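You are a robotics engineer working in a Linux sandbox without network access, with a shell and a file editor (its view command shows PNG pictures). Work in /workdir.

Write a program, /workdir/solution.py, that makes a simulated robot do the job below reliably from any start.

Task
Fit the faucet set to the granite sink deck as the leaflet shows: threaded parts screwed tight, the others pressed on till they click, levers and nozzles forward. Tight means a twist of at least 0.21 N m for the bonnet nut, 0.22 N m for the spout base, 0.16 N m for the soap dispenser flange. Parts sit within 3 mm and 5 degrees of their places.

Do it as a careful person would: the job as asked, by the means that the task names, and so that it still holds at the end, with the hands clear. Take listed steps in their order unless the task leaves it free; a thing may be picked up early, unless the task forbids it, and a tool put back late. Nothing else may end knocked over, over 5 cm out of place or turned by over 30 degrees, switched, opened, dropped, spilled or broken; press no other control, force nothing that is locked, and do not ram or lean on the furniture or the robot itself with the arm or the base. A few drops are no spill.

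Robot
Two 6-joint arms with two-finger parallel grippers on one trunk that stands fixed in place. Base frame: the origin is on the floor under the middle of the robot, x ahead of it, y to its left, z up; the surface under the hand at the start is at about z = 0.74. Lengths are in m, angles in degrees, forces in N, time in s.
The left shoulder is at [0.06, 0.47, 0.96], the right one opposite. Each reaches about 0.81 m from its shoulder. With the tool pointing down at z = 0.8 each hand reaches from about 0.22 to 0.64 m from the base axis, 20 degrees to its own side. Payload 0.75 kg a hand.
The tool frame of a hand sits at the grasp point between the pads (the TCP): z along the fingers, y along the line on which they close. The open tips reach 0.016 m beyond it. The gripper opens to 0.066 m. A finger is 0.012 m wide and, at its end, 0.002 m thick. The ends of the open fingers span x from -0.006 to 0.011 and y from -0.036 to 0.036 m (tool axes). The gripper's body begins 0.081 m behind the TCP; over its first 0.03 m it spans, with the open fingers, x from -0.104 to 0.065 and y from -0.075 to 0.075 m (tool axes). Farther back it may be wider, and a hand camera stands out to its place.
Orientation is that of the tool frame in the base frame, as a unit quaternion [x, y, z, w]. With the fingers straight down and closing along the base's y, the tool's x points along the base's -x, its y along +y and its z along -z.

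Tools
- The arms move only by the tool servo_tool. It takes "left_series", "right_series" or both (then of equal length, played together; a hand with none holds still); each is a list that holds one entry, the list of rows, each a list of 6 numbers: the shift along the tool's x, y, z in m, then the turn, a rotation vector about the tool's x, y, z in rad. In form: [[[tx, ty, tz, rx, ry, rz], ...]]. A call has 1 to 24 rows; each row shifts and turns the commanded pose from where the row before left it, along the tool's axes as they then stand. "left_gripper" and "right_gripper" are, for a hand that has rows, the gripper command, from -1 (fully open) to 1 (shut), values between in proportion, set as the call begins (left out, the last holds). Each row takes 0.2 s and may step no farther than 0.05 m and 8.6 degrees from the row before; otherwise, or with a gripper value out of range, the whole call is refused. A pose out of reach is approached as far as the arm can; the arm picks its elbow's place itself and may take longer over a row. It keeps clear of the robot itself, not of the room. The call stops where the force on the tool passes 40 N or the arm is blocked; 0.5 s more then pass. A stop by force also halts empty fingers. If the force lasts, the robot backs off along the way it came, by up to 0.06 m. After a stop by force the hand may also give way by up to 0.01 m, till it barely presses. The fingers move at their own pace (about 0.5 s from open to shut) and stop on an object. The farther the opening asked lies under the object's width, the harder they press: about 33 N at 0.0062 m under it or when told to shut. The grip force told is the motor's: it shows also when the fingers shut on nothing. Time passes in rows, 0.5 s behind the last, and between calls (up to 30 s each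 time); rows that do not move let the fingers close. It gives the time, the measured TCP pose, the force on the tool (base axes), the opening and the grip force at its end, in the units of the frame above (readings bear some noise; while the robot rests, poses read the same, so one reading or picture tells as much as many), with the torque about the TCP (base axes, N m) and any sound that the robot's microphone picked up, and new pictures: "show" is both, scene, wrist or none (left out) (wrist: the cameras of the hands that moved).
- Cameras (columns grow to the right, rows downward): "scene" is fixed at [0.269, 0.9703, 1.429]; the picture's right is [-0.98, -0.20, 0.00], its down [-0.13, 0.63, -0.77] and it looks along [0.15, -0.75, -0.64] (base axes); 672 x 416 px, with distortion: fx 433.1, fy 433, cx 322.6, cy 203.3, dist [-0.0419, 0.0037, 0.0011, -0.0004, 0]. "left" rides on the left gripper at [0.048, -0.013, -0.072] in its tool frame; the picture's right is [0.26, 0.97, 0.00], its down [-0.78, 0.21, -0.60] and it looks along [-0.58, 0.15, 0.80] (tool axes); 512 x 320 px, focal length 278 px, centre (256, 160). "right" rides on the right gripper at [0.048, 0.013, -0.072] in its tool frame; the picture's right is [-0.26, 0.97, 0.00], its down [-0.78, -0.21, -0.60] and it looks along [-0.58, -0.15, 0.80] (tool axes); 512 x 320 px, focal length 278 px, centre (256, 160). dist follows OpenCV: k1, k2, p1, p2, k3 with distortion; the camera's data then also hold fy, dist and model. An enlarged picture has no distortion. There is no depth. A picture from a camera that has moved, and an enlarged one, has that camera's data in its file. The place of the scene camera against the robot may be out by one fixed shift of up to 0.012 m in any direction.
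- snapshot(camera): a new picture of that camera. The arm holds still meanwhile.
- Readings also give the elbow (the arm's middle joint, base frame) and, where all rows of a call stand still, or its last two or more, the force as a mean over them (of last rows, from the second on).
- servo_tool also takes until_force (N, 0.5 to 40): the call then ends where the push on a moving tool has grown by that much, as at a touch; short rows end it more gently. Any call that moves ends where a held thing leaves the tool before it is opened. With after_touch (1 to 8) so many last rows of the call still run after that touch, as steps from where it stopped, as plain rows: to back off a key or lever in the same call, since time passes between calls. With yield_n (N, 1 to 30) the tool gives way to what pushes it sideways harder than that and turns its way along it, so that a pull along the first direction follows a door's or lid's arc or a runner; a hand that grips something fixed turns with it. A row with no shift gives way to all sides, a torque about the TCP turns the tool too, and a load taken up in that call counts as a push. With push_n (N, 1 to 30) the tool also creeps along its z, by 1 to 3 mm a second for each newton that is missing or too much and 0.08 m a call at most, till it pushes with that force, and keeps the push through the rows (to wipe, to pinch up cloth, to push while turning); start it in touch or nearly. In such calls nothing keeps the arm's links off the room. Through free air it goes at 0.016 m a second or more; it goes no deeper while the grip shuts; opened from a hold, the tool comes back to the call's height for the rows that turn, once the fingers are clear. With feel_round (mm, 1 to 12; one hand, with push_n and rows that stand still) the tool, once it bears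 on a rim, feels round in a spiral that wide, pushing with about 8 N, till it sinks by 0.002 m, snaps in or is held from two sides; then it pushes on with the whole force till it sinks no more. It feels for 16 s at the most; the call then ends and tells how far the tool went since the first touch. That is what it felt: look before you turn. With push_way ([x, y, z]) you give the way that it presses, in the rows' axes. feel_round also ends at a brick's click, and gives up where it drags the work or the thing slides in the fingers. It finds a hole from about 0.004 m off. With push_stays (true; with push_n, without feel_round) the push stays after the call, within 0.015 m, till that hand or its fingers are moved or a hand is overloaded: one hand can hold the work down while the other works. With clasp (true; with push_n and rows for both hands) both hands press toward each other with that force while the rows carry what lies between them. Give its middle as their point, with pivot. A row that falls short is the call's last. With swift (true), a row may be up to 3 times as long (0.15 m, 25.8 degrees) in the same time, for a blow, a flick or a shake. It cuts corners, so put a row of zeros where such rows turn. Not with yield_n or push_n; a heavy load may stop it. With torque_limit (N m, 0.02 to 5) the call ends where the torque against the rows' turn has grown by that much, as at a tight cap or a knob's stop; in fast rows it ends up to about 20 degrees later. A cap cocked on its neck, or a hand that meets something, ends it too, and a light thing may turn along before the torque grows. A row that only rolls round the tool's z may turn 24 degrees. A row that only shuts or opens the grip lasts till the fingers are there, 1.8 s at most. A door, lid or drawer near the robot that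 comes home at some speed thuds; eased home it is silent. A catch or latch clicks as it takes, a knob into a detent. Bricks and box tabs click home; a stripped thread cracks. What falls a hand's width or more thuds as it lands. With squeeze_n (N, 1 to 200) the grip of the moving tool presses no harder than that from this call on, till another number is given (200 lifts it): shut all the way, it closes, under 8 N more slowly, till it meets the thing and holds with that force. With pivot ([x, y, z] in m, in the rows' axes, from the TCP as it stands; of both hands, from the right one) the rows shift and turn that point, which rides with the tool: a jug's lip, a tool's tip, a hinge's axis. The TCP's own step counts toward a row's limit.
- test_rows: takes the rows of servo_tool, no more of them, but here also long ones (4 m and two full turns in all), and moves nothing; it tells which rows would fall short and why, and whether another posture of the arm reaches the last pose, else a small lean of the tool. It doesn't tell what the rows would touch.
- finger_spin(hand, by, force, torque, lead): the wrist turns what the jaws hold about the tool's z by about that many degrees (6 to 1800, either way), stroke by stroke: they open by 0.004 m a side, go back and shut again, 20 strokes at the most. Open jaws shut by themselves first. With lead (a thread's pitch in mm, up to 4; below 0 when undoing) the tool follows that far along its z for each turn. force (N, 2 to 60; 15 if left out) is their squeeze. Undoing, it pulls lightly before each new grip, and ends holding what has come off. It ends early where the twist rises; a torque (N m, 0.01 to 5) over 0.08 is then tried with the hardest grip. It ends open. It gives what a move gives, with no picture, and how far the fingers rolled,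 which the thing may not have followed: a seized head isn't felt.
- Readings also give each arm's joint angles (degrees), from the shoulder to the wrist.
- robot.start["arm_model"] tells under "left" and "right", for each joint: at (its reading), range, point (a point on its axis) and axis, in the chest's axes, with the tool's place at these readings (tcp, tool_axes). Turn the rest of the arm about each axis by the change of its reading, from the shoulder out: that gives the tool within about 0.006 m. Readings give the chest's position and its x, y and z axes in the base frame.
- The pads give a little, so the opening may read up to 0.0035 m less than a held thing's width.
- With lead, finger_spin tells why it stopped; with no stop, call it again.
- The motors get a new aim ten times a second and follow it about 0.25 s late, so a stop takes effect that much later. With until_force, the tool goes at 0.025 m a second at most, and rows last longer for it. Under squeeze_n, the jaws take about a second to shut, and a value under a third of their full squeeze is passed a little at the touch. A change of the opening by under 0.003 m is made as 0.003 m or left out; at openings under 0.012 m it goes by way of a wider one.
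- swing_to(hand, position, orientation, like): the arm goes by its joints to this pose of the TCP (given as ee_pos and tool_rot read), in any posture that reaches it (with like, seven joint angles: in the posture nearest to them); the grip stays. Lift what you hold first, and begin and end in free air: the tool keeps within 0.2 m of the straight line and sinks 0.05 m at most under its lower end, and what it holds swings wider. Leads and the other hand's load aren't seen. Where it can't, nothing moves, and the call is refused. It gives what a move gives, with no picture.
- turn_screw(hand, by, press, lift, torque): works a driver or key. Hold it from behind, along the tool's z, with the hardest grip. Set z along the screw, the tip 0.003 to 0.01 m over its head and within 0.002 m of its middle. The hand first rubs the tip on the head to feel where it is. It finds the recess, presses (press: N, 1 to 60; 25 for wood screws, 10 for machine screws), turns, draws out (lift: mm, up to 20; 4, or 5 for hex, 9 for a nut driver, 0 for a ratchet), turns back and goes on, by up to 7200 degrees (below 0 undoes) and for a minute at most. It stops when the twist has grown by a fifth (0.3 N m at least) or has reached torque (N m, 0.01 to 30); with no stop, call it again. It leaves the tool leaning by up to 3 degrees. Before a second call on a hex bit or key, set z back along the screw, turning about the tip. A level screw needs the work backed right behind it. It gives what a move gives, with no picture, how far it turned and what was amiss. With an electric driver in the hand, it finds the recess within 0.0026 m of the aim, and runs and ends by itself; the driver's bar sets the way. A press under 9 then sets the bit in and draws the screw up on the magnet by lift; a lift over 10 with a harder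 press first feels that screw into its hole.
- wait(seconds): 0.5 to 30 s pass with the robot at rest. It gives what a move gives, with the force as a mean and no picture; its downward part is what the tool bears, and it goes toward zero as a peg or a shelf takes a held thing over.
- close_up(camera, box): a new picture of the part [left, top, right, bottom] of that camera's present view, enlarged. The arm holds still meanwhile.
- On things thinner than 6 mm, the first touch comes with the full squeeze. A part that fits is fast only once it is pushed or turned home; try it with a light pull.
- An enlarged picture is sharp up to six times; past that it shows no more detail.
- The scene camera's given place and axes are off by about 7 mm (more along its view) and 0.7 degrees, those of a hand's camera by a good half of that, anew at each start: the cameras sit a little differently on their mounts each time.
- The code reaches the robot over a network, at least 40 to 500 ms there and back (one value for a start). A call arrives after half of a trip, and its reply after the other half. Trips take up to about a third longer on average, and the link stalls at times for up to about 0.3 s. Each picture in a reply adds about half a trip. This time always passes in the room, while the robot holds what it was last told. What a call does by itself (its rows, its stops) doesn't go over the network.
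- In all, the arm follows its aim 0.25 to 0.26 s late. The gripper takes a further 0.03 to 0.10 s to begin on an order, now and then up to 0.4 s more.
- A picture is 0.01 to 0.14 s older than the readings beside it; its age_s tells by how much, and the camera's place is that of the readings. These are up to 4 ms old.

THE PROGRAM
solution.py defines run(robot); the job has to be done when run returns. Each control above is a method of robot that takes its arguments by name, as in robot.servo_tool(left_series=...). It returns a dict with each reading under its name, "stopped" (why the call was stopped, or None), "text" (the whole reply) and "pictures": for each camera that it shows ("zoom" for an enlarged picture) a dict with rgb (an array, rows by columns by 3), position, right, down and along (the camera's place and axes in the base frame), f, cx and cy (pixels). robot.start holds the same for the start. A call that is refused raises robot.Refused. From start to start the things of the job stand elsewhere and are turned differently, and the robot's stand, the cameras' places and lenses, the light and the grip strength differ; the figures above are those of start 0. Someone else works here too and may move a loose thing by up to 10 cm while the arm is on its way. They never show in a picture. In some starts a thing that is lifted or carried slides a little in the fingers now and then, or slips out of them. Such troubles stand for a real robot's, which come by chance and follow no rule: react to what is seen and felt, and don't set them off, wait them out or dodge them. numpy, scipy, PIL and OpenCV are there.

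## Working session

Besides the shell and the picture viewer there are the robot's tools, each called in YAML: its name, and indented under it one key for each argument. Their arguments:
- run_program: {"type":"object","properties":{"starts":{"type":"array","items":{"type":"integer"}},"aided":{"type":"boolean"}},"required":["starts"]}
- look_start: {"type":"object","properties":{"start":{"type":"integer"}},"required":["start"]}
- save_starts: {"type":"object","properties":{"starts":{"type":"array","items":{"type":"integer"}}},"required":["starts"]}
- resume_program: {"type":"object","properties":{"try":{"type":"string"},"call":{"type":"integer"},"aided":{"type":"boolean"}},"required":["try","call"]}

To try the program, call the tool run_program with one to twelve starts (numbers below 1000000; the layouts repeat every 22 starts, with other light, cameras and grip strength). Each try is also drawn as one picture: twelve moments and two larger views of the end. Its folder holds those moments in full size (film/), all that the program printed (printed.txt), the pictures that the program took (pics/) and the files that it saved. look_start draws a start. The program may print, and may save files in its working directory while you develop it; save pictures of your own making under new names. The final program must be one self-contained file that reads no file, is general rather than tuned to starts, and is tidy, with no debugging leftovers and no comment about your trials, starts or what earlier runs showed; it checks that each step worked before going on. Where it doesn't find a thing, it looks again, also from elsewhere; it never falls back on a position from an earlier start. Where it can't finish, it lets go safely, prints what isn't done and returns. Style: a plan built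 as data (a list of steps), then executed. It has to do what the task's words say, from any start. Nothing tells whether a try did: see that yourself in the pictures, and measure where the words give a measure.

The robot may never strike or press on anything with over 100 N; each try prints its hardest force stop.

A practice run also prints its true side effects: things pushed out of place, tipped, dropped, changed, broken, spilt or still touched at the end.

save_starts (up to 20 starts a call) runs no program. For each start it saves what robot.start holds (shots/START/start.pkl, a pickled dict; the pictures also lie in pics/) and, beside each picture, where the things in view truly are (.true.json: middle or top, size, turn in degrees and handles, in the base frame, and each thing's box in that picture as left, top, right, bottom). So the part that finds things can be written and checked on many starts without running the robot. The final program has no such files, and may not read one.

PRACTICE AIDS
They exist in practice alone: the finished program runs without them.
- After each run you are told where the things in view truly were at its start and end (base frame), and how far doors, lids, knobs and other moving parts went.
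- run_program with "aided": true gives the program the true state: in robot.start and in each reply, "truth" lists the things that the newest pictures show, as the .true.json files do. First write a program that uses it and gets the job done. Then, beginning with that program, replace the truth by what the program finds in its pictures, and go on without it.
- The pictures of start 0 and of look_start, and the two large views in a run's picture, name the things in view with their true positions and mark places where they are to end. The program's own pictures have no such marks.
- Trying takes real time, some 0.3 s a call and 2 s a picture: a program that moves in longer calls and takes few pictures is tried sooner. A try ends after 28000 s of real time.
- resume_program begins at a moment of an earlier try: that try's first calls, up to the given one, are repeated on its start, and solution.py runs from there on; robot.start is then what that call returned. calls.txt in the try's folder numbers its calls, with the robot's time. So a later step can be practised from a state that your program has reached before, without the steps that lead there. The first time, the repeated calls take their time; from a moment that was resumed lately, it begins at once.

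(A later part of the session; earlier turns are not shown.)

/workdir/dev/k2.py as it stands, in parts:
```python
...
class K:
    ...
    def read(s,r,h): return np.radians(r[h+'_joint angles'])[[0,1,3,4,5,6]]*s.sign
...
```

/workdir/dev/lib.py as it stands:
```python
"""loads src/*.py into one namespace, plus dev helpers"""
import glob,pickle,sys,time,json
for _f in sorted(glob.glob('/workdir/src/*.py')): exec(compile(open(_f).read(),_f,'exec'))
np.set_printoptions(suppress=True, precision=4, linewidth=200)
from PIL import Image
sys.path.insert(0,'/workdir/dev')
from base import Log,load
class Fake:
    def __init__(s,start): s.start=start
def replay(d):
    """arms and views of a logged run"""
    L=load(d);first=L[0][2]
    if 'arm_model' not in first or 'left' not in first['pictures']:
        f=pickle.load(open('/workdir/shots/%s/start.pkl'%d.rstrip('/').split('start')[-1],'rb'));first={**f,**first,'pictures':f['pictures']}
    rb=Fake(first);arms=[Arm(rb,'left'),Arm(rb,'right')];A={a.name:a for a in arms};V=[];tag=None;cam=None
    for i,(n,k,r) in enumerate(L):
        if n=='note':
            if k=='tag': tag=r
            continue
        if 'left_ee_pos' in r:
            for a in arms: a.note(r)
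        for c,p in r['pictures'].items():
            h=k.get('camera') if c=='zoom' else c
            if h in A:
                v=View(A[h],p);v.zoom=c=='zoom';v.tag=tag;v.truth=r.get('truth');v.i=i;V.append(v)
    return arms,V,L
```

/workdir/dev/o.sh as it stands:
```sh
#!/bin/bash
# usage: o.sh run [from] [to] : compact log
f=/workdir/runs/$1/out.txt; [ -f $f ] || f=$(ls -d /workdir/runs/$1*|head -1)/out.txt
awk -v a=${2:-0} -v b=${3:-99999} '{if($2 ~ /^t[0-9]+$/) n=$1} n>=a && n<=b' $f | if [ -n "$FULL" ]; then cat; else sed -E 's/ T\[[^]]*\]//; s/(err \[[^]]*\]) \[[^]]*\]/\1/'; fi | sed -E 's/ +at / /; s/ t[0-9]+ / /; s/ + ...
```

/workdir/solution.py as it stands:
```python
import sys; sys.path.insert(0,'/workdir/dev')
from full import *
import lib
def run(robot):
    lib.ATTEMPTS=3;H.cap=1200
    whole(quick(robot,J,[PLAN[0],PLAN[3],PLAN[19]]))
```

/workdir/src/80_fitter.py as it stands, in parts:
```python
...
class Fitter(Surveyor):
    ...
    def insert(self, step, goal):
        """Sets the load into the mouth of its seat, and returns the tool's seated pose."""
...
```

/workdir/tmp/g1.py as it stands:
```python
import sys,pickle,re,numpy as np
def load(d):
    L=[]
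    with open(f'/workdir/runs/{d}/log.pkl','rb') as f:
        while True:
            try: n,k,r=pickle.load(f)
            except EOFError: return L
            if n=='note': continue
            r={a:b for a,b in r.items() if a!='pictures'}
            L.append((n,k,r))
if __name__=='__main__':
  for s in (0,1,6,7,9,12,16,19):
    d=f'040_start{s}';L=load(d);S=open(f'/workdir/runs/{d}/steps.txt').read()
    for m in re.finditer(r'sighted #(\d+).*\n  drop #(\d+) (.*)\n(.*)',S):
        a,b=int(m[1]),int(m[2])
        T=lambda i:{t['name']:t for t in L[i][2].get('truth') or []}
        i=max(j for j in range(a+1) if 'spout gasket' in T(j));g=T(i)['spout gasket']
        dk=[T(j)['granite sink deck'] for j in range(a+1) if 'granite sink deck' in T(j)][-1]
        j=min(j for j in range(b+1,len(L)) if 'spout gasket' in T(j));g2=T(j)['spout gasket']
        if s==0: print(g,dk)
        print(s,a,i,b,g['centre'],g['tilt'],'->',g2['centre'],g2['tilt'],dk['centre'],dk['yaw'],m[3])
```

```bash
cd /workdir && ls runs | sed -E 's/_start.*//' | uniq -c | tail -9; for r in 035 036 037 038; do echo "=== $r"; d=$(ls -d runs/${r}_* | head -1); head -c 1500 $d/solution.py; for e in runs/${r}_*; do echo "-- $e"; grep -v MOVED $e/steps.txt | awk '/^STEP [1-9]/{exit} {print}' | cut -c1-120 | head -14; done; done
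```

```text
     12 032
      6 033
      1 034
      6 035
      6 036
      5 037
      8 038
      8 039
      8 040
=== 035
import sys; sys.path.insert(0,'/workdir/dev')
from full import *
import lib
def run(robot):
    lib.ATTEMPTS=1
    w=quick(robot,J,PLAN[:1])
    whole(w)
-- runs/035_start0
STEP 0 gasket #6 t15
  grab #9 l cost 4 grip gasket -2/9.0 tilt 40 at [381 -172 789]
  hook #34 lean 3 at [4.0 -0.4 25.2]
  TROUBLE #44 Lost('the gasket is not on its station') < fit finish check check inspect
LEFT ['gasket'] #49 t 92 cpu 7 real 122 MB 196
-- runs/035_start10
STEP 0 gasket #6 t15
  grab #7 r cost 8 grip gasket -2/9.0 tilt 10 at [408 -240 786] > [324 16]
  grab #23 l cost 4 grip gasket 0/9.0 tilt 5 at [323 15 740]
  hook #48 lean 2 at [0.6 0.5 14.4]
  check #55 h 0.0 turn 0.0 | true foot 0 tilt 0
LEFT [] #56 t 107 cpu 10 real 149 MB 200
-- runs/035_start14
STEP 0 gasket #6 t14
  grab #7 r cost 3 grip gasket -2/9.0 tilt 25 at [377 -325 785]
  hook #32 lean 0 at [-0.6 2.6 24.0]
  TROUBLE #43 Lost('the gasket is not on its station') < fit finish check check inspect
LEFT ['gasket'] #48 t 76 cpu 7 real 111 MB 199
-- runs/035_start16
STEP 0 gasket #6 t15
  grab #7 r cost 2 grip gasket -2/9.0 tilt 10 at [374 -329 790]
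  hook #32 lean 17 at [-0.3 -0.2 19.1]
  TROUBLE #43 Lost('the gasket is not on its station') < fit finish check check inspect
LEFT ['gasket'] #48 t 89 cpu 7 real 131 MB 192
-- runs/035_start3
STEP 0 gasket #6 t14
  grab #7 r cost 8 grip gasket -2/9.0 tilt 10 at [451 -168 789] > [354 -8]
  TROUBLE #14 Failed('the gasket lies badly in the fingers') < fit mount lift measure_hold
LEFT ['gasket'] #22 t 44 cpu 7 real 55 MB 208
-- runs/035_start7
STEP 0 gasket #6 t14
  grab #7 r cost 2 grip gasket -2/9.0 tilt 15 at [419 -377 787]
  hook #32 lean 6 at [-1.1 -0.2 18.6]
  check #42 h -0.2 turn 0.0 | true foot 0 tilt 0
LEFT [] #44 t 70 cpu 7 real 113 MB 196
=== 036
import sys; sys.path.insert(0,'/workdir/dev')
from full import *
import lib
def run(robot):
    lib.ATTEMPTS=1
    w=quick(robot,J,PLAN[:1])
    whole(w)
-- runs/036_start0
STEP 0 gasket #6 t15
  grab #9 l cost 2 grip gasket -2/9.0 tilt 45 at [381 -172 789]
  drop #29 lean 0.2 at [0.3 -0.1 28.0] squeeze 0.9 gap 0.0484
  TROUBLE #33 TypeError('locate_() takes from 4 to 6 positional arguments but 7 were given') < fit finish check check in
CRASH Traceback (most recent call last):
  File "/workdir/dev/full.py", line 67, in whole
    try: w.carry_out();w.withdraw();note('LEFT',[s.part for s in w.to_do],now(),'t',round(w.arm.reply['time_s']),'cpu',r
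         ~~~~~~~~~~~^^
  File "/workdir/src/90_job.py", line 88, in carry_out
    self.fit(step)
    ~~~~~~~~^^^^^^
  File "/workdir/dev/full.py", line 26, in fit
    try: super().fit(step)
         ~~~~~~~~~~~^^^^^^
-- runs/036_start14
STEP 0 gasket #6 t14
  grab #9 r cost 3 grip gasket -2/9.0 tilt 50 at [377 -326 785]
  drop #32 lean 0.4 at [0.0 0.1 25.5] squeeze 3.0 gap 0.049
  TROUBLE #36 TypeError('locate_() takes from 4 to 6 positional arguments but 7 were given') < fit finish check check in
CRASH Traceback (most recent call last):
  File "/workdir/dev/full.py", line 67, in whole
    try: w.carry_out();w.withdraw();note('LEFT',[s.part for s in w.to_do],now(),'t',round(w.arm.reply['time_s']),'cpu',r
         ~~~~~~~~~~~^^
  File "/workdir/src/90_job.py", line 88, in carry_out
    self.fit(step)
    ~~~~~~~~^^^^^^
  File "/workdir/dev/full.py", line 26, in fit
    try: super().fit(step)
         ~~~~~~~~~~~^^^^^^
-- runs/036_start16
STEP 0 gasket #6 t15
  grab #7 r cost 2 grip gasket -2/9.0 tilt 35 at [374 -328 789]
  drop #24 lean 0.0 at [-0.1 -0.1 28.0] squeeze 2.2 gap 0.049
  TROUBLE #28 TypeError('locate_() takes from 4 to 6 positional arguments but 7 were given') < fit finish check check in
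CRASH Traceback (most recent call last):
  File "/workdir/dev/full.py", line 67, in whole
    try: w.carry_out();w.withdraw();note('LEFT',[s.part for s in w.to_do],now(),'t',round(w.arm.reply['time_s']),'cpu',r
         ~~~~~~~~~~~^^
  File "/workdir/src/90_job.py", line 88, in carry_out
    self.fit(step)
    ~~~~~~~~^^^^^^
  File "/workdir/dev/full.py", line 26, in fit
    try: super().fit(step)
         ~~~~~~~~~~~^^^^^^
-- runs/036_start3
STEP 0 gasket #6 t13
  grab #9 l cost 7 grip gasket 0/9.0 tilt 50 at [451 -168 789]
  drop #28 lean 0.8 at [-0.3 -0.2 27.9] squeeze 2.0 gap 0.047
  TROUBLE #32 TypeError('locate_() takes from 4 to 6 positional arguments but 7 were given') < fit finish check check in
CRASH Traceback (most recent call last):
  File "/workdir/dev/full.py", line 67, in whole
    try: w.carry_out();w.withdraw();note('LEFT',[s.part for s in w.to_do],now(),'t',round(w.arm.reply['time_s']),'cpu',r
         ~~~~~~~~~~~^^
  File "/workdir/src/90_job.py", line 88, in carry_out
    self.fit(step)
    ~~~~~~~~^^^^^^
  File "/workdir/dev/full.py", line 26, in fit
    try: super().fit(step)
         ~~~~~~~~~~~^^^^^^
-- runs/036_start5
STEP 0 gasket #6 t15
  grab #7 r cost 2 grip gasket -2/9.0 tilt 35 at [342 -377 790]
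  drop #25 lean 0.3 at [0.0 0.1 27.8] squeeze 3.3 gap 0.0479
  TROUBLE #29 TypeError('locate_() takes from 4 to 6 positional arguments but 7 were given') < fit finish check check in
CRASH Traceback (most recent call last):
  File "/workdir/dev/full.py", line 67, in whole
    try: w.carry_out();w.withdraw();note('LEFT',[s.part for s in w.to_do],now(),'t',round(w.arm.reply['time_s']),'cpu',r
         ~~~~~~~~~~~^^
  File "/workdir/src/90_job.py", line 88, in carry_out
    self.fit(step)
    ~~~~~~~~^^^^^^
  File "/workdir/dev/full.py", line 26, in fit
    try: super().fit(step)
         ~~~~~~~~~~~^^^^^^
-- runs/036_start7
STEP 0 gasket #6 t14
  grab #7 r cost 2 grip gasket -2/9.0 tilt 35 at [419 -377 787]
  drop #31 lean 0.3 at [0.4 -0.1 26.1] squeeze 5.1 gap 0.0468
  TROUBLE #35 TypeError('locate_() takes from 4 to 6 positional arguments but 7 were given') < fit finish check check in
CRASH Traceback (most recent call last):
  File "/workdir/dev/full.py", line 67, in whole
    try: w.carry_out();w.withdraw();note('LEFT',[s.part for s in w.to_do],now(),'t',round(w.arm.reply['time_s']),'cpu',r
         ~~~~~~~~~~~^^
  File "/workdir/src/90_job.py", line 88, in carry_out
    self.fit(step)
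    ~~~~~~~~^^^^^^
  File "/workdir/dev/full.py", line 26, in fit
    try: super().fit(step)
         ~~~~~~~~~~~^^^^^^
=== 037
import sys; sys.path.insert(0,'/workdir/dev')
from full import *
import lib
def run(robot):
    lib.ATTEMPTS=1
    w=quick(robot,J,PLAN[:1])
    whole(w)
-- runs/037_start0
STEP 0 gasket #6 t15
  grab #9 l cost 3 grip gasket -2/9.0 tilt 40 at [381 -172 789]
  TROUBLE #19 Lost('the gasket is not in the fingers') < fit mount hook line_up travel feel_load
LEFT ['gasket'] #24 t 55 cpu 4 real 48 MB 199
-- runs/037_start14
STEP 0 gasket #6 t14
  grab #7 r cost 2 grip gasket -2/9.0 tilt 25 at [377 -325 785]
  TROUBLE #124 LinAlgError('Singular matrix') < fit mount hook measure_hold measure_hold locate_ locate sightings __init
  FREE TROUBLE #127 Lost('the gasket is not in the fingers') < free_hand set_down travel feel_load
LEFT ['gasket'] #128 t 148 cpu 8 real 208 MB 205
-- runs/037_start16
STEP 0 gasket #6 t15
  grab #7 r cost 1 grip gasket -2/9.0 tilt 15 at [374 -329 790]
  drop #93 lean 1.9 at [-1.9 -1.7 17.8] gap 0.0503
  check #97 h -0.7 turn 0.0 lean 0
LEFT [] #99 t 156 cpu 7 real 213 MB 213
-- runs/037_start3
STEP 0 gasket #6 t14
  grab #7 r cost 8 grip gasket -2/9.0 tilt 10 at [451 -168 789] > [354 -8]
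  TROUBLE #13 Lost('the gasket is not in the fingers') < fit mount lift feel_load
LEFT ['gasket'] #18 t 39 cpu 6 real 43 MB 194
-- runs/037_start5
STEP 0 gasket #6 t15
  grab #7 r cost 2 grip gasket -2/9.0 tilt 15 at [341 -377 790]
  TROUBLE #13 Lost('the gasket is not in the fingers') < fit mount lift feel_load
LEFT ['gasket'] #18 t 42 cpu 4 real 43 MB 198
=== 038
import sys; sys.path.insert(0,'/workdir/dev')
from full import *
import lib
def run(robot):
    lib.ATTEMPTS=1
    whole(quick(robot,J,PLAN[:1]))
-- runs/038_start0
STEP 0 gasket #6 t15
  grab #9 l cost 3 grip gasket -4.5/9.0 tilt 45 at [381 -172 789]
  sighted #27 [-1.3 -0.7 -0.7] hold [8.2 -0.7 11.8]
  drop #32 lean 0.5 at [-0.1 -0.5 28.4] gap 0.0481
  check #37 h -0.1 turn 0.0 lean 0 | true foot 0 tilt 0
LEFT [] #39 t 78 cpu 7 real 91 MB 198
-- runs/038_start1
STEP 0 gasket #6 t16
  grab #7 r cost 15 grip gasket -2/9.0 tilt 10 at [437 -256 783] > [366 16]
  drop #18 lean 0.3 at [-254.9 -134.2 -61.0] gap 0.0479
  grab #24 l cost 8 grip gasket 0/9.0 tilt 25 at [365 19 737]
  sighted #42 [2.5 -0.7 -3.2] hold [4.8 0.1 20.4]
  drop #48 lean 1.9 at [-0.1 -0.1 26.9] gap 0.0496
  check #53 h -0.4 turn 0.0 lean 1 | true foot 0 tilt 0
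LEFT [] #54 t 126 cpu 12 real 155 MB 209
-- runs/038_start10
STEP 0 gasket #6 t15
  grab #7 r cost 15 grip gasket -2/9.0 tilt 15 at [408 -240 786] > [402 4]
  drop #19 lean 0.2 at [-185.5 -132.5 -64.0] gap 0.0473
  grab #25 l cost 8 grip gasket 0/9.0 tilt 20 at [403 5 740]
  sighted #44 [0.3 0.3 -1.6] hold [9.9 0.2 17.7]
  drop #48 lean 1.2 at [-0.5 0.0 27.5] gap 0.0459
  check #53 h 19.9 turn 0.0 lean 19 | true foot 9 tilt 18
  again #65 True clicks 0
  check #67 h 18.4 turn 0.0 lean 28 | true foot 3 tilt 29
  grab #68 l cost 2 grip gasket -4.5/9.0 tilt 42 at [587 139 826]
  sighted #86 [2.4 -1.7 -2.4] hold [3.5 -0.2 12.2]
  drop #98 lean 1.3 at [-0.5 -0.6 29.8] gap 0.0498
  check #103 h -0.4 turn 0.0 lean 0 | true foot 0 tilt 0
LEFT [] #104 t 185 cpu 20 real 239 MB 252
-- runs/038_start14
STEP 0 gasket #6 t14
  grab #9 r cost 3 grip gasket -4.5/9.0 tilt 50 at [377 -326 785]
  TROUBLE #18 Refused('it found no way there; nothing moved') < fit mount drop line_up travel journey swing call call _a
  drop #24 lean 0.3 at [-152.9 -408.4 -22.2] gap 0.0484
LEFT ['gasket'] #29 t 55 cpu 5 real 67 MB 199
-- runs/038_start16
STEP 0 gasket #6 t15
  grab #7 r cost 2 grip gasket -4.5/9.0 tilt 30 at [374 -329 789]
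  TROUBLE #16 Lost('the arm was stopped on its way') < fit mount drop line_up travel
  drop #22 lean 0.6 at [-113.6 -387.7 -20.4] gap 0.0473
LEFT ['gasket'] #25 t 64 cpu 6 real 85 MB 206
-- runs/038_start3
STEP 0 gasket #6 t14
  grab #9 l cost 11 grip gasket 0/9.0 tilt 50 at [451 -168 788]
  sighted #28 [1.0 -0.2 -0.6] hold [7.7 -0.9 19.9]
  drop #30 lean 0.4 at [0.3 -0.2 28.6] gap 0.0476
  check #35 h 0.1 turn 0.0 lean 1 | true foot 0 tilt 0
LEFT [] #37 t 71 cpu 10 real 91 MB 194
-- runs/038_start5
STEP 0 gasket #6 t15
  grab #7 r cost 2 grip gasket -4.5/9.0 tilt 35 at [341 -377 790]
  TROUBLE #14 Failed('the gasket lies badly in the fingers') < fit mount lift measure_hold measure_hold
  drop #20 lean 1.0 at [-165.2 -424.2 -14.9] gap 0.0456
LEFT ['gasket'] #24 t 52 cpu 5 real 54 MB 197
-- runs/038_start7
STEP 0 gasket #6 t14
  grab #9 r cost 2 grip gasket -4.5/9.0 tilt 50 at [420 -377 788]
  sighted #30 [-1.0 -0.6 -2.1] hold [6.9 -0.6 11.7]
  drop #36 lean 0.4 at [0.2 -0.4 26.6] gap 0.0454
  check #41 h 18.5 turn 0.0 lean 24 | true foot 8 tilt 23
  grab #42 r cost 2 grip gasket -4.5/9.0 tilt 35 at [595 -26 829]
  sighted #60 [0.1 0.1 -3.4] hold [7.1 -0.2 13.2]
  drop #75 lean 0.4 at [0.4 -0.4 31.2] gap 0.0504
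  check #80 h 19.7 turn 0.0 lean 21 | true foot 7 tilt 21
  grab #81 r cost 2 grip gasket -4.5/9.0 tilt 35 at [596 -25 830]
  sighted #99 [5.6 -0.1 -2.2] hold [7.5 -0.7 10.7]
  drop #111 lean 1.3 at [-0.1 -0.0 28.4] gap 0.0507
  check #116 h 0.1 turn 0.0 lean 0 | true foot 0 tilt 0
LEFT [] #118 t 179 cpu 15 real 249 MB 201
```

```bash
cd /workdir && cat > tmp/g2.py <<'E'
import sys,re,numpy as np,glob
sys.path.insert(0,'/workdir/tmp')
from g1 import load
from scipy.spatial.transform import Rotation as R
for d in sorted(glob.glob('/workdir/runs/038_*')+glob.glob('/workdir/runs/040_*')):
    d=d.split('/')[-1];L=load(d);S=open(f'/workdir/runs/{d}/out.txt').read().split('\n')
    for i,l in enumerate(S):
        m=re.match(r'  drop #(\d+) lean (\S+) at \[(\S+) (\S+) (\S+)\] gap (\S+)',l)
        if not m or abs(float(m[3]))>5: continue
        b=int(m[1]);k=[k for k in L[b][1] if k.endswith('series')][0].split('_')[0]
        r=L[b-1][2] ;r2=L[b][2]
        j=[j for j in range(b-1,b+2) if L[j][1].get(k+'_gripper')==-1][0]
        r,r2=L[j-1][2],L[j][2]
        M=R.from_quat(r[k+'_tool_rot']).as_matrix();y=M[:,1]*[1,1,0];y/=np.linalg.norm(y);x=np.cross(y,[0,0,-1])
        mv=(np.array(r2[k+'_ee_pos'])-r[k+'_ee_pos'])*1e3
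        f=[]
        for l2 in S[i:i+22]:
            q=re.match(r'   fit gasket (0.4|1) score (\S+) moved \[(.*?)\] turned \[(.*?)\]',l2)
            if q: f.append((float(q[2]),q[1],np.array(q[4].split(),float)))
            if 'grab' in l2 or 'STEP' in l2: break
        if not f: continue
        s,kind,t=max(f,key=lambda a:a[0]);low=np.cross(t,[0,0,1])
        print(d[:3],d[9:],b,k[0],'gap',m[6],'F',r[k+'_grip_force'],'z',m[5],'tilt',round(np.degrees(np.arccos(-M[2,2]))),'roll',round(np.degrees(np.arcsin(M[2,1]))),'moved xy',np.round([mv@x,mv@y,mv[2]],1),'OK' if kind=='0.4' and s>.5 else f'low side x {low@x:.0f} y {low@y:.0f} s {s}')
E
python3 tmp/g2.py
```

```text
038 0 32 l gap 0.0481 F 2.9 z 28.4 tilt 44 roll 0 moved xy [0.  0.7 0.3] OK
038 1 48 l gap 0.0496 F 11.4 z 26.9 tilt 29 roll -4 moved xy [-0.4  0.   2.6] OK
038 10 48 l gap 0.0459 F 4.9 z 27.5 tilt 19 roll 0 moved xy [-0.1  0.1  0.2] low side x 6 y 17 s 0.8
038 10 98 l gap 0.0498 F 15.6 z 29.8 tilt 14 roll 1 moved xy [-0.1 -0.4  0. ] OK
038 3 30 l gap 0.0476 F 1.5 z 28.6 tilt 54 roll 3 moved xy [ 0.   0.  -0.1] OK
038 7 36 r gap 0.0454 F 5.6 z 26.6 tilt 49 roll -1 moved xy [-0.1  0.1  0.2] low side x -4 y -23 s 0.64
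038 7 75 r gap 0.0504 F 25.2 z 31.2 tilt 35 roll 0 moved xy [-0.   0.4  0.2] low side x -20 y -8 s 0.64
038 7 111 r gap 0.0507 F 28.7 z 28.4 tilt 59 roll -2 moved xy [ 0.1 -0.1 -0.2] OK
040 0 46 l gap 0.0461 F 5.5 z 27.2 tilt 44 roll 0 moved xy [0.1 0.1 0. ] OK
040 1 60 l gap 0.0496 F 12.4 z 28.6 tilt 29 roll -4 moved xy [-0.3 -0.5  0.5] low side x -19 y -0 s 0.81
040 1 149 l gap 0.0496 F 12.5 z 28.8 tilt 44 roll -4 moved xy [-0.5  0.5 -0.5] OK
040 12 94 r gap 0.0464 F 3.3 z 25.5 tilt 25 roll 1 moved xy [ 1.9 -0.6 -0.9] low side x -17 y -25 s 0.69
040 12 129 r gap 0.0494 F 19.6 z 27.0 tilt 46 roll 1 moved xy [-0.  -0.3  0.5] OK
040 16 92 r gap 0.047 F 3.1 z 32.7 tilt 33 roll -2 moved xy [ 0.4 -0.1 -0.9] low side x -19 y 36 s 0.3
040 16 162 l gap 0.051 F 17.1 z 26.6 tilt 14 roll -1 moved xy [-1.5  1.4  0.5] OK
040 19 41 r gap 0.0462 F 5.5 z 26.6 tilt 41 roll 0 moved xy [-0.1 -0.2  0. ] low side x -14 y 19 s 0.63
040 19 72 r gap 0.0498 F 19.6 z 26.7 tilt 59 roll -1 moved xy [-0.1  0.3  0.2] low side x 15 y 44 s 0.47
040 19 144 r gap 0.0507 F 20.5 z 27.8 tilt 60 roll -3 moved xy [ 0.2  0.  -0.4] low side x 25 y 39 s 0.47
040 19 211 r gap 0.0496 F 18.0 z 28.7 tilt 62 roll 0 moved xy [ 0.1  0.  -0.1] low side x 14 y 27 s 0.7
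040 19 243 r gap 0.0498 F 20.2 z 27.0 tilt 49 roll 0 moved xy [-0.5  0.3  0.7] OK
040 6 37 r gap 0.0476 F 2.6 z 28.6 tilt 35 roll 2 moved xy [0.3 0.4 1. ] low side x -6 y 27 s 0.71
040 6 69 l gap 0.0496 F 13.7 z 28.4 tilt 19 roll -3 moved xy [-0.1 -0.1  0.1] low side x -34 y 9 s 0.3
040 6 137 l gap 0.0496 F 12.9 z 26.7 tilt 44 roll 2 moved xy [0.  0.  0.2] low side x -24 y 8 s 0.59
040 6 167 l gap 0.05 F 15.2 z 25.9 tilt 38 roll 1 moved xy [ 0.3 -0.6 -0.9] low side x 21 y -3 s 0.75
040 6 209 l gap 0.0496 F 12.8 z 25.9 tilt 19 roll -1 moved xy [-0.3 -0.3  1.3] OK
040 7 46 r gap 0.0459 F 4.1 z 31.8 tilt 35 roll 1 moved xy [-0.2  0.1  0.6] low side x -11 y -20 s 0.7
040 7 75 r gap 0.0504 F 30.5 z 26.5 tilt 50 roll 0 moved xy [-0.   0.1  0.1] OK
040 9 62 l gap 0.0504 F 20.1 z 27.6 tilt 25 roll -4 moved xy [ 0.1  0.2 -0.1] low side x 19 y 1 s 0.74
```

```bash
cd /workdir && cat > tmp/g3.py <<'E'
import sys,re,numpy as np,glob
sys.path.insert(0,'/workdir/tmp')
from g1 import load
from scipy.spatial.transform import Rotation as R
for d in sorted(glob.glob('/workdir/runs/040_*')+glob.glob('/workdir/runs/038_*')):
    d=d.split('/')[-1];L=load(d);S=open(f'/workdir/runs/{d}/steps.txt').read()
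    for m in re.finditer(r'grab #(\d+) (\w) cost \d+ grip gasket (\S+) tilt (\d+) at \[(.*?)\]',S):
        b=int(m[1]);k={'l':'left','r':'right'}[m[2]];o=[];last=None;yaw=None
        for j in range(b,min(b+22,len(L))):
            for t in L[j][2].get('truth') or []:
                if t['name']=='spout gasket' and yaw is None: yaw=t['yaw']
            g=L[j][1].get(k+'_gripper');r=L[j][2]
            if g is None or g==-1: continue
            if not o:
                M=R.from_quat(r[k+'_tool_rot']).as_matrix();hy=np.degrees(np.arctan2(M[1,1],M[0,1]))
            v=(round((1-g)*33,1),round(r[k+'_finger_gap']*1e3,1),round(r[k+'_grip_force']))
            if v[:2]!=last: o.append('%g:%g/%d'%v)
            last=v[:2]
        if o: print(d[1:3],d[9:],b,m[3],'z',m[5].split()[-1],'rel',None if yaw is None else round((hy-yaw)%180),' '.join(o[:7]))
E
python3 tmp/g3.py
```

```text
38 0 9 -4.5/9.0 z 789 rel 95 47:48.1/3
38 1 7 -2/9.0 z 783 rel 156 47:47.9/4
38 1 24 0/9.0 z 737 rel 128 47:47.6/3 47:49.6/12
38 10 7 -2/9.0 z 786 rel 153 47:47.7/3 47:47.6/3 47:47.5/3 47:47.3/2
38 10 25 0/9.0 z 740 rel 34 47:46/5 47:45.9/4 47:46/4 47:45.9/4 47:46/4
38 10 68 -4.5/9.0 z 826 rel 167 47:49.8/16
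38 14 9 -4.5/9.0 z 785 rel 176 47:48.2/4 47:48.4/3
38 16 7 -4.5/9.0 z 789 rel 143 47:48/5 47:47.5/4 47:47/3 47:47.3/3
38 3 9 0/9.0 z 788 rel 125 47:47.6/3
38 5 7 -4.5/9.0 z 790 rel 99 47:48.3/3 47:46.7/0 47:45.9/0 47:45.6/0
38 7 9 -4.5/9.0 z 788 rel 170 47:45.4/6
38 7 42 -4.5/9.0 z 829 rel 157 47:50.4/25
38 7 81 -4.5/9.0 z 830 rel 154 47:50.7/29
40 0 9 -4.5/9.0 z 789 rel 95 54:54/0 50.5:50.4/1 47:46.8/5 54:53.8/0 50.5:49/2 47:47.2/4 54:54.2/0
40 1 7 -2/9.0 z 783 rel 156 54:54.1/0 50.5:50.3/2 47:46.9/0 54:54.1/0 50.5:50.3/1 47:47.9/4 47:47.6/4
40 1 31 0/9.0 z 737 rel 128 54:54.1/0 50.5:49/1 47:47.9/2 47:47.3/3
40 1 66 -4.5/9.0 z 823 rel 139 54:53.7/0 50.5:50.7/0 47:49.6/12 47:45.9/0 39:38.8/0
40 1 113 -4.5/9.0 z 822 rel 140 54:53.7/0 50.5:50.7/0 47:49.6/13
40 12 7 -4.5/9.0 z 787 rel 86 54:54.3/1 50.5:50.9/2 47:46.7/4 54:54/0 50.5:49/2 47:46.4/5 54:54.3/0
40 12 60 -4.5/9.0 z 787 rel 82 54:54/0 50.5:50.2/1 47:46.7/5 54:53.6/0 50.5:50.2/0 47:46.7/6 54:53.6/0
40 12 100 -4.5/9.0 z 827 rel 40 54:54/0 50.5:50.5/1 47:49.4/20
40 16 7 -4.5/9.0 z 790 rel 142 54:54/0 50.5:50.3/1 47:48/5 47:47/0 39:39/0
40 16 56 -4.5/9.0 z 789 rel 144 54:54/0 50.5:49/2 47:47.5/4 47:47/3
40 16 134 -4.5/9.0 z 829 rel 2 54:54/0 50.5:51.5/4 47:51/18
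40 19 7 -4.5/9.0 z 785 rel 89 54:54/0 50.5:50.4/1 47:44.5/21 54:53.8/0 50.5:49.6/3 47:47/5 54:54/0
40 19 47 -4.5/9.0 z 828 rel 115 54:54/0 50.5:50.7/2 47:50.1/21 47:49.8/20
40 19 117 -2/9.0 z 827 rel 179 54:53.8/0 50.5:50.4/32 47:50.7/20
40 19 186 -2/9.0 z 826 rel 100 54:53.5/0 50.5:50.1/31 47:50.4/20 47:49.6/18
40 19 217 -4.5/9.0 z 826 rel 143 54:53.5/0 50.5:50.7/1 47:49.8/20
40 6 7 -4.5/9.0 z 786 rel 94 54:54.4/1 50.5:51.2/2 47:48/2 47:47.6/2
40 6 45 -4.5/9.0 z 827 rel 136 54:54/0 50.5:50.4/2 47:49.6/14
40 6 112 -4.5/9.0 z 827 rel 140 54:53.6/0 50.5:50.4/0 47:49.6/12
40 6 143 -4.5/9.0 z 827 rel 128 54:53.6/0 50.5:51.2/32 47:50.8/19 47:50/16
40 6 173 -4.5/9.0 z 828 rel 140 54:54/0 50.5:49.6/30 47:50/14 47:49.6/13
40 7 7 -4.5/9.0 z 788 rel 95 54:54/0 50.5:51/2 47:47/2 54:54.3/0 50.5:50.4/0 47:46.5/0 54:53.5/0
40 7 52 -4.5/9.0 z 830 rel 81 54:54/0 50.5:51.5/4 47:50.4/30
40 9 7 -2/9.0 z 790 rel 159 54:54/0 50.5:50.2/1 47:42.8/16 54:54.4/0 50.5:50.8/2 47:46.1/4 54:54/0
40 9 33 0/9.0 z 744 rel 6 54:54/0 50.5:50.2/2 47:47.5/3
40 9 68 -4.5/9.0 z 829 rel 133 54:54/0 50.5:50.9/3 47:50.2/20 47:49.7/18 39:49.3/32 39:49.1/33
```

```bash
cd /workdir && W=150 dev/o.sh 040_start9 38 63 | grep -v "^   ring"; W=150 dev/o.sh 040_start1 36 56 | grep -v "^   "
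```

```text
38 l n2 [349.5 -86.5 762.5] err [2.1 -1.1 1.6] F[-6 12 4] gap 54.0
39 l n2 [350.0 -86.5 762.6] err [2.6 -1.0 1.8] F[-4 10 3] gap 50.2
40 l n2 [349.2 -86.9 762.5] err [1.9 -1.4 1.7] F[-4 8 3] gap 47.5 stopped in row 2 (left hand): the held thing left the tool; the commanded pose is no
41 l n9 [352.5 -92.6 829.9] err [3.3 -5.7 19.4] F[2 -5 -4] gap 47.5
   fit gasket 1.2 score 0.81 moved [-0.3 -0.5 -0.9] turned [-0.6 0.1 -0.2] -> [10.3 -0.5 16.2]
   fit gasket 3.5 score 0.81 moved [-0.3 -0.5 -1.0] turned [-1.0 0.2 -1.1] -> [10.3 -0.5 16.1]
43 r n12 [343.1 -362.9 1061.4] err [3.1 -2.9 1.4] F[0 -1 3] gap 66.1
45 l n11 [573.6 129.0 887.6] err [1.0 -1.1 -1.0] F[11 -6 -2] gap 47.5
   fit gasket 1.2 score 0.85 moved [0.4 0.1 -0.2] turned [-0.2 0.2 0.0] -> [10.7 -0.3 16.0]
   fit gasket 3.5 score 0.85 moved [0.4 0.1 -0.2] turned [-0.3 0.2 -0.1] -> [10.7 -0.4 15.9]
   fit deck+ 2 score 0.54 moved [-0.1 0.5 -0.5] turned [0.1 -0.0 0.0] -> [0.3 0.8 -0.9]
48 l n11 [609.8 104.8 871.6] err [0.4 0.6 0.6] F[-14 9 -1] gap 47.5
49 l n4 [610.7 104.3 862.5] err [1.4 0.0 -1.5] F[-3 2 2] gap 47.5
50 l n3 [610.4 104.3 858.5] err [1.0 -0.0 -0.5] F[4 -2 3] gap 47.5
51 l n1 [610.2 104.3 858.1] err [0.8 -0.0 -0.9] F[3 -2 2] gap 47.5
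   fit deck+ 2 score 0.51 moved [-0.0 -0.5 -0.1] turned [-0.0 -0.0 -0.0] -> [-0.0 -0.9 -0.0]
53 r n1 [342.5 -362.5 1059.2] err [2.5 -2.5 -0.8] F[-1 -0 1] gap 66.1
   fit deck+ 2 score 0.41 moved [1.4 1.1 -0.2] turned [0.0 -0.0 -0.0] -> [1.6 1.3 -0.4]
   fit gasket 1.5 score 0.46 moved [1.0 -0.6 -1.9] turned [0.8 -2.1 -0.0] -> [608.9 104.7 837.5]
  sighted #54 [0.9 -0.5 -2.3] hold [10.4 -0.1 18.3]
55 l n3 [607.2 105.2 849.7] err [-2.2 0.9 -9.3] F[6 -3 1] gap 50.4
56 l n3 [607.2 105.3 849.8] err [-2.2 1.0 -9.2] F[-2 2 -1] gap 50.4
57 l n3 [607.1 106.5 849.9] err [-2.2 2.2 -9.1] F[-5 3 -2] gap 50.4
58 l n3 [606.9 106.5 853.2] err [-2.5 2.2 -5.8] F[-9 6 -2] gap 50.4
59 l n3 [609.3 104.1 861.1] err [-0.1 -0.2 2.1] F[-13 8 -2] gap 50.4
60 l n3 [609.3 104.0 861.2] err [-0.1 -0.3 2.2] F[-2 1 0] gap 50.4
61 l n3 [608.7 104.3 860.2] err [-0.7 0.0 1.2] F[7 -5 1] gap 50.4
62 l n3 [608.1 104.6 857.6] err [-1.2 0.3 -1.4] F[9 -5 1] gap 50.4
  drop #62 lean 2.0 [-0.3 -0.1 27.6] gap 0.0504
63 l n2 [608.1 104.8 857.5] err [-1.2 0.5 -1.5] F[-1 1 -0] gap 66.1
36 l n2 [366.9 17.6 755.7] err [0.8 -1.8 1.8] F[-4 7 4] gap 54.1
37 l n2 [367.0 17.9 755.6] err [0.9 -1.4 1.7] F[-5 9 4] gap 49.0
38 l n2 [367.3 17.3 755.8] err [1.2 -2.0 1.9] F[-4 7 4] gap 47.9 stopped in row 2 (left hand): the held thing left the tool; the commanded pose is now
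39 l n9 [370.9 13.4 817.6] err [3.5 -3.9 13.8] F[-1 1 -4] gap 47.3
41 r n12 [341.6 -358.2 1058.4] err [1.6 1.8 -1.6] F[-0 -1 4] gap 66.0
43 l n12 [618.3 119.7 866.0] err [1.9 -1.0 2.4] F[3 -2 3] gap 47.3
46 l n8 [619.1 153.4 862.6] err [0.8 -0.8 0.5] F[14 -8 -1] gap 47.3
47 l n4 [618.9 154.1 855.2] err [0.7 -0.2 0.1] F[2 -1 3] gap 47.3
48 l n3 [619.1 154.1 851.2] err [0.8 -0.2 1.1] F[3 -2 3] gap 47.3
49 l n1 [618.8 154.3 850.7] err [0.6 0.1 0.6] F[2 -1 3] gap 47.3
51 r n1 [341.2 -357.5 1056.1] err [1.2 2.5 -3.9] F[-1 -1 1] gap 66.0
  sighted #52 [2.1 -0.8 -3.2] hold [5.0 -0.1 20.5]
53 l n3 [615.8 155.8 842.3] err [-2.4 1.6 -7.8] F[6 -3 2] gap 49.0
54 l n3 [615.8 155.8 842.0] err [-2.5 1.6 -8.1] F[8 -5 1] gap 49.6
55 l n3 [615.5 155.9 842.1] err [-2.7 1.7 -8.0] F[-0 0 -2] gap 49.6
56 l n3 [615.5 156.1 842.5] err [-2.8 1.8 -7.6] F[1 -0 -2] gap 49.6
```

```bash
cd /workdir && cat > tmp/g4.py <<'E'
import sys,numpy as np
sys.path.insert(0,'/workdir/tmp')
from g1 import load
L=load(sys.argv[1])
for j in range(int(sys.argv[2]),int(sys.argv[3])):
    n,k,r=L[j];s=[x for x in k if x.endswith('series')]
    print(j,n,s[0][0] if s else '',np.round(np.sum(k[s[0]][0],0)*1e3,1) if s else '',r.get('time_s'),r.get('left_ee_pos'),r.get('right_ee_pos'),r.get('left_finger_gap'))
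E
python3 tmp/g4.py 040_start9 47 58;python3 tmp/g4.py 040_start6 21 31
```

```text
47 close_up   None None None None
48 servo_tool l [-23.5   1.6  53.8   8.4  26.5  -0.7] 101.6 [0.6101, 0.1094, 0.8703] [0.344, -0.3641, 1.0557] 0.0475
49 servo_tool l [ 6.2  0.5  9.5 -0.7  5.5 -1.4] 103.1 [0.6111, 0.109, 0.8612] [0.3439, -0.3641, 1.0555] 0.0475
50 servo_tool l [ 2.4 -0.1  3.6 -0.3 -0.  -0.3] 104.4 [0.6108, 0.109, 0.8571] [0.3439, -0.364, 1.0553] 0.0475
51 servo_tool l [0. 0. 0. 0. 0. 0.] 105.4 [0.6106, 0.109, 0.8567] [0.3439, -0.364, 1.0553] 0.0475
52 close_up   None None None None
53 servo_tool r [0. 0. 0. 0. 0. 0.] 107.0 [0.6103, 0.1088, 0.8561] [0.3436, -0.364, 1.0553] 0.0475
54 close_up   None None None None
55 servo_tool l [ 1.3 -0.7 -1.2 -0.  -0.  -0. ] 109.7 [0.6076, 0.11, 0.8483] [0.3436, -0.3639, 1.0551] 0.0504
56 servo_tool l [-1.8 -0.  -2.2 -0.  -0.  -0. ] 111.0 [0.6076, 0.1101, 0.8484] [0.3436, -0.3639, 1.055] 0.0504
57 servo_tool l [-1.8 -0.1 -2.2 -0.  -0.  -0. ] 112.4 [0.6075, 0.1112, 0.8485] [0.3436, -0.3639, 1.0549] 0.0504
21 servo_tool r [ -9.5 -32.2 -32.5  -5.3 -57.   -3.5] 50.6 [0.339, 0.3584, 1.0574] [0.5084, 0.0539, 0.8626] 0.066
22 servo_tool r [26.8 -1.7 28.4  1.2 45.4  1.4] 52.3 [0.339, 0.3583, 1.0572] [0.5082, 0.0535, 0.8558] 0.066
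23 servo_tool r [ 3.  -0.4  4.6  0.1  0.   0.1] 53.8 [0.339, 0.3583, 1.0571] [0.5085, 0.0533, 0.8497] 0.066
24 servo_tool l [0. 0. 0. 0. 0. 0.] 54.9 [0.339, 0.3582, 1.057] [0.5085, 0.0532, 0.8492] 0.066
25 close_up   None None None None
26 servo_tool r [0. 0. 0. 0. 0. 0.] 57.0 [0.3389, 0.3581, 1.0567] [0.5085, 0.053, 0.8484] 0.066
27 close_up   None None None None
28 servo_tool r [ 0.4  0.8 -0.3  0.   0.   0. ] 59.5 [0.3389, 0.358, 1.0566] [0.5081, 0.0523, 0.8463] 0.066
29 servo_tool r [-0.2  0.9 -0.6  0.   0.   0. ] 61.0 [0.339, 0.358, 1.0565] [0.508, 0.0522, 0.8458] 0.066
30 servo_tool r [-0.3  0.9 -0.7  0.   0.   0. ] 62.7 [0.339, 0.3579, 1.0564] [0.5075, 0.0521, 0.845] 0.066
```

```bash
cd /workdir
W=200 dev/o.sh 040_start0 121 138; W=200 dev/o.sh 040_start7 198 216
```

```text
121 l n10 [505.8 413.2 1002.2] err [-0.3 -0.2 -0.7] F[8 -2 1] gap 66.1
   fit spout 3.5 score 0.50 moved [0.6 0.7 -1.4] turned [0.1 -0.2 -0.2] -> [635.4 531.2 748.9]
  grab #121 l cost 4 grip spout 52/12 tilt 45 [579 529 848]
122 l n17 [632.8 492.3 854.5] err [-1.1 -0.6 1.1] F[2 -1 2] gap 38.0
123 l n7 [632.5 516.4 827.7] err [-1.2 -0.6 -1.8] F[1 -1 2] gap 38.0
124 l n4 [633.6 524.7 823.3] err [0.0 0.6 0.9] F[0 -0 3] gap 38.0
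125 l n4 [633.3 528.6 817.7] err [-0.2 0.2 -0.5] F[-1 -0 2] gap 38.0
126 l n2 [633.4 528.6 817.5] err [-0.1 0.2 -0.7] F[1 -1 3] gap 19.3
127 l n9 [633.4 528.2 861.0] err [-0.1 -0.2 -5.2] F[6 -1 -7] gap 19.3
   fit spout 1.2 score 0.34 moved [-1.2 -0.2 -0.1] turned [-0.1 1.8 0.0] -> [47.9 -0.0 47.9]
   fit spout 3.5 score 0.42 moved [-2.1 0.2 1.6] turned [0.1 4.4 -0.4] -> [49.6 -0.4 46.0]
   fit spout 1 score 0.36 moved [-1.2 -0.4 -0.4] turned [-0.1 0.7 0.5] -> [47.0 0.3 48.9]
128 l n14 [634.6 448.1 902.5] err [-5.1 193.7 -38.7] F[-13 -7 1] gap 20.0
129 l n24 [636.2 256.9 928.1] err [-3.5 2.5 -13.2] F[15 -2 -3] gap 19.3
   fit spout 1.2 score 0.07 moved [-2.2 -0.0 -0.9] turned [-0.3 -0.0 0.4] -> [47.9 0.5 45.5]
   fit spout 3.5 score 0.13 moved [-7.9 0.8 -2.9] turned [0.6 0.2 -1.3] -> [40.7 -2.0 42.2]
   fit spout 1 score 0.13 moved [-0.8 3.0 0.6] turned [0.8 -0.1 0.7] -> [49.4 2.6 45.9]
  TROUBLE #129 Failed('the spout lies badly in the fingers') < fit mount insert line_up measure_hold measure_hold doubt_load
131 l n1 [616.8 241.7 926.7] err [360.3 -13.8 139.1] F[18 -3 -4] gap 19.3
132 l n24 [513.6 203.5 887.9] err [257.1 -52.1 100.3] F[-8 3 -1] gap 19.4 stopped in row 7 (left hand): the force on the tool passed its limit at 40 N (the readings are from after the stop); the comma
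  FREE TROUBLE #132 Lost('the arm was stopped on its way') < free_hand set_down travel
134 l n20 [260.1 252.2 872.3] err [3.6 -3.3 84.6] F[1 1 6] gap 20.5 heard: thud, thud, thud, thud | stopped in row 17 (left hand): the force on the tool passed its limit at 55 N (the readings are from
  FREE TROUBLE #134 Lost('the arm was stopped on its way') < free_hand set_down travel
136 l n5 [262.8 251.9 868.6] err [6.3 -3.6 81.0] F[-1 3 3] gap 20.9 stopped in row 3 (left hand): the force on the tool passed its limit at 51 N (the readings are from after the stop); the commanded p
  FREE TROUBLE #136 Lost('the arm was stopped on its way') < free_hand set_down travel
138 l n15 [220.9 550.2 1118.1] err [0.9 0.2 -1.9] F[4 2 -0] gap 19.4
LEFT ['spout'] #138 t 328 cpu 20 real 547 MB 289
198 l n15 [449.1 281.6 1009.5] err [3.0 -0.5 -0.1] F[-7 4 -2] gap 66.1
   fit spout 3.5 score 0.55 moved [3.0 -0.2 -1.1] turned [-0.1 0.0 0.0] -> [648.6 279.2 748.5]
  grab #198 l cost 7 grip spout 52/12 tilt 60 [593 271 848]
199 l n23 [629.9 324.0 839.6] err [2.0 1.6 -1.8] F[1 1 3] gap 38.1
200 l n7 [640.6 295.9 823.7] err [0.9 0.5 -0.7] F[-10 1 4] gap 38.1
201 l n4 [643.0 288.0 818.4] err [-0.2 0.5 -1.0] F[-10 1 4] gap 38.1
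202 l n4 [646.3 282.2 817.4] err [1.1 -0.5 0.9] F[-10 1 3] gap 38.1
203 l n2 [646.5 281.0 817.1] err [1.2 -1.7 0.6] F[-10 2 4] gap 19.3
204 l n9 [645.1 281.4 855.2] err [-0.2 -1.3 -9.2] F[12 -1 -8] gap 19.3
   fit spout 1.2 score 0.47 moved [-0.3 -0.5 -0.1] turned [-0.4 1.0 0.8] -> [58.3 1.0 34.4]
   fit spout 3.5 score 0.48 moved [-0.3 -0.5 -0.3] turned [-0.3 1.3 0.9] -> [58.6 1.0 33.7]
   fit spout 1 score 0.47 moved [-0.8 -0.9 1.4] turned [-2.0 0.5 -0.1] -> [58.1 1.2 35.0]
205 l n16 [537.2 69.6 935.1] err [2.1 0.8 -5.2] F[2 -1 -0] gap 19.3
   fit spout 1.2 score 0.41 moved [0.3 -0.4 0.4] turned [-0.3 0.3 0.6] -> [58.3 1.8 34.1]
   fit spout 3.5 score 0.48 moved [1.3 1.4 -4.2] turned [1.0 -2.6 -0.5] -> [57.3 0.6 34.8]
   fit spout 1 score 0.49 moved [-0.0 2.3 -2.8] turned [2.2 -0.5 -0.4] -> [58.2 0.4 34.3]
   fit deck+ 2 score 0.44 moved [-0.0 -0.0 -0.5] turned [0.0 -0.0 0.1] -> [0.0 -0.8 -0.6]
207 l n21 [596.3 -23.8 931.5] err [4.2 0.8 -8.0] F[-14 9 -2] gap 19.3
208 r n11 [340.7 -359.5 1061.0] err [0.7 0.5 1.0] F[0 -0 4] gap 66.1
209 l n1 [595.6 -23.6 926.1] err [3.5 1.0 -13.5] F[5 -3 -2] gap 19.3
   fit deck+ 2 score 0.38 moved [-0.4 -0.6 1.2] turned [-0.0 0.0 -0.0] -> [-0.4 -0.9 1.1]
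210 r n1 [340.5 -359.4 1060.5] err [0.5 0.6 0.5] F[-0 -1 3] gap 66.1
   fit deck+ 2 score 0.41 moved [0.1 0.3 0.1] turned [0.0 0.0 -0.0] -> [-0.0 0.5 0.2]
   fit spout 1.5 score 0.21 moved [-1.0 -1.1 -0.7] turned [-0.9 -0.9 3.6] -> [597.5 -23.5 864.1]
212 r n11 [219.8 -550.4 1120.4] err [-0.2 -0.4 0.4] F[1 0 -5] gap 66.1
  TROUBLE #212 Failed('the spout lies badly in the fingers') < fit mount insert sight_load sight_load doubt_load
214 l n18 [628.0 66.4 886.4] err [-17.7 -213.2 40.4] F[-15 6 -1] gap 19.3 stopped in row 8 (left hand): the force on the tool passed its limit at 41 N (the readings are from after the stop); the comma
  FREE TROUBLE #214 Lost('the arm was stopped on its way') < free_hand set_down travel
216 l n15 [632.1 105.2 879.3] err [-13.6 -174.4 33.3] F[-15 4 -2] gap 19.3 stopped in row 7 (left hand): the force on the tool passed its limit at 43 N (the readings are from after the stop); the comm
  FREE TROUBLE #216 Lost('the arm was stopped on its way') < free_hand set_down travel
```

View /workdir/runs/040_start0/sheet00.jpg

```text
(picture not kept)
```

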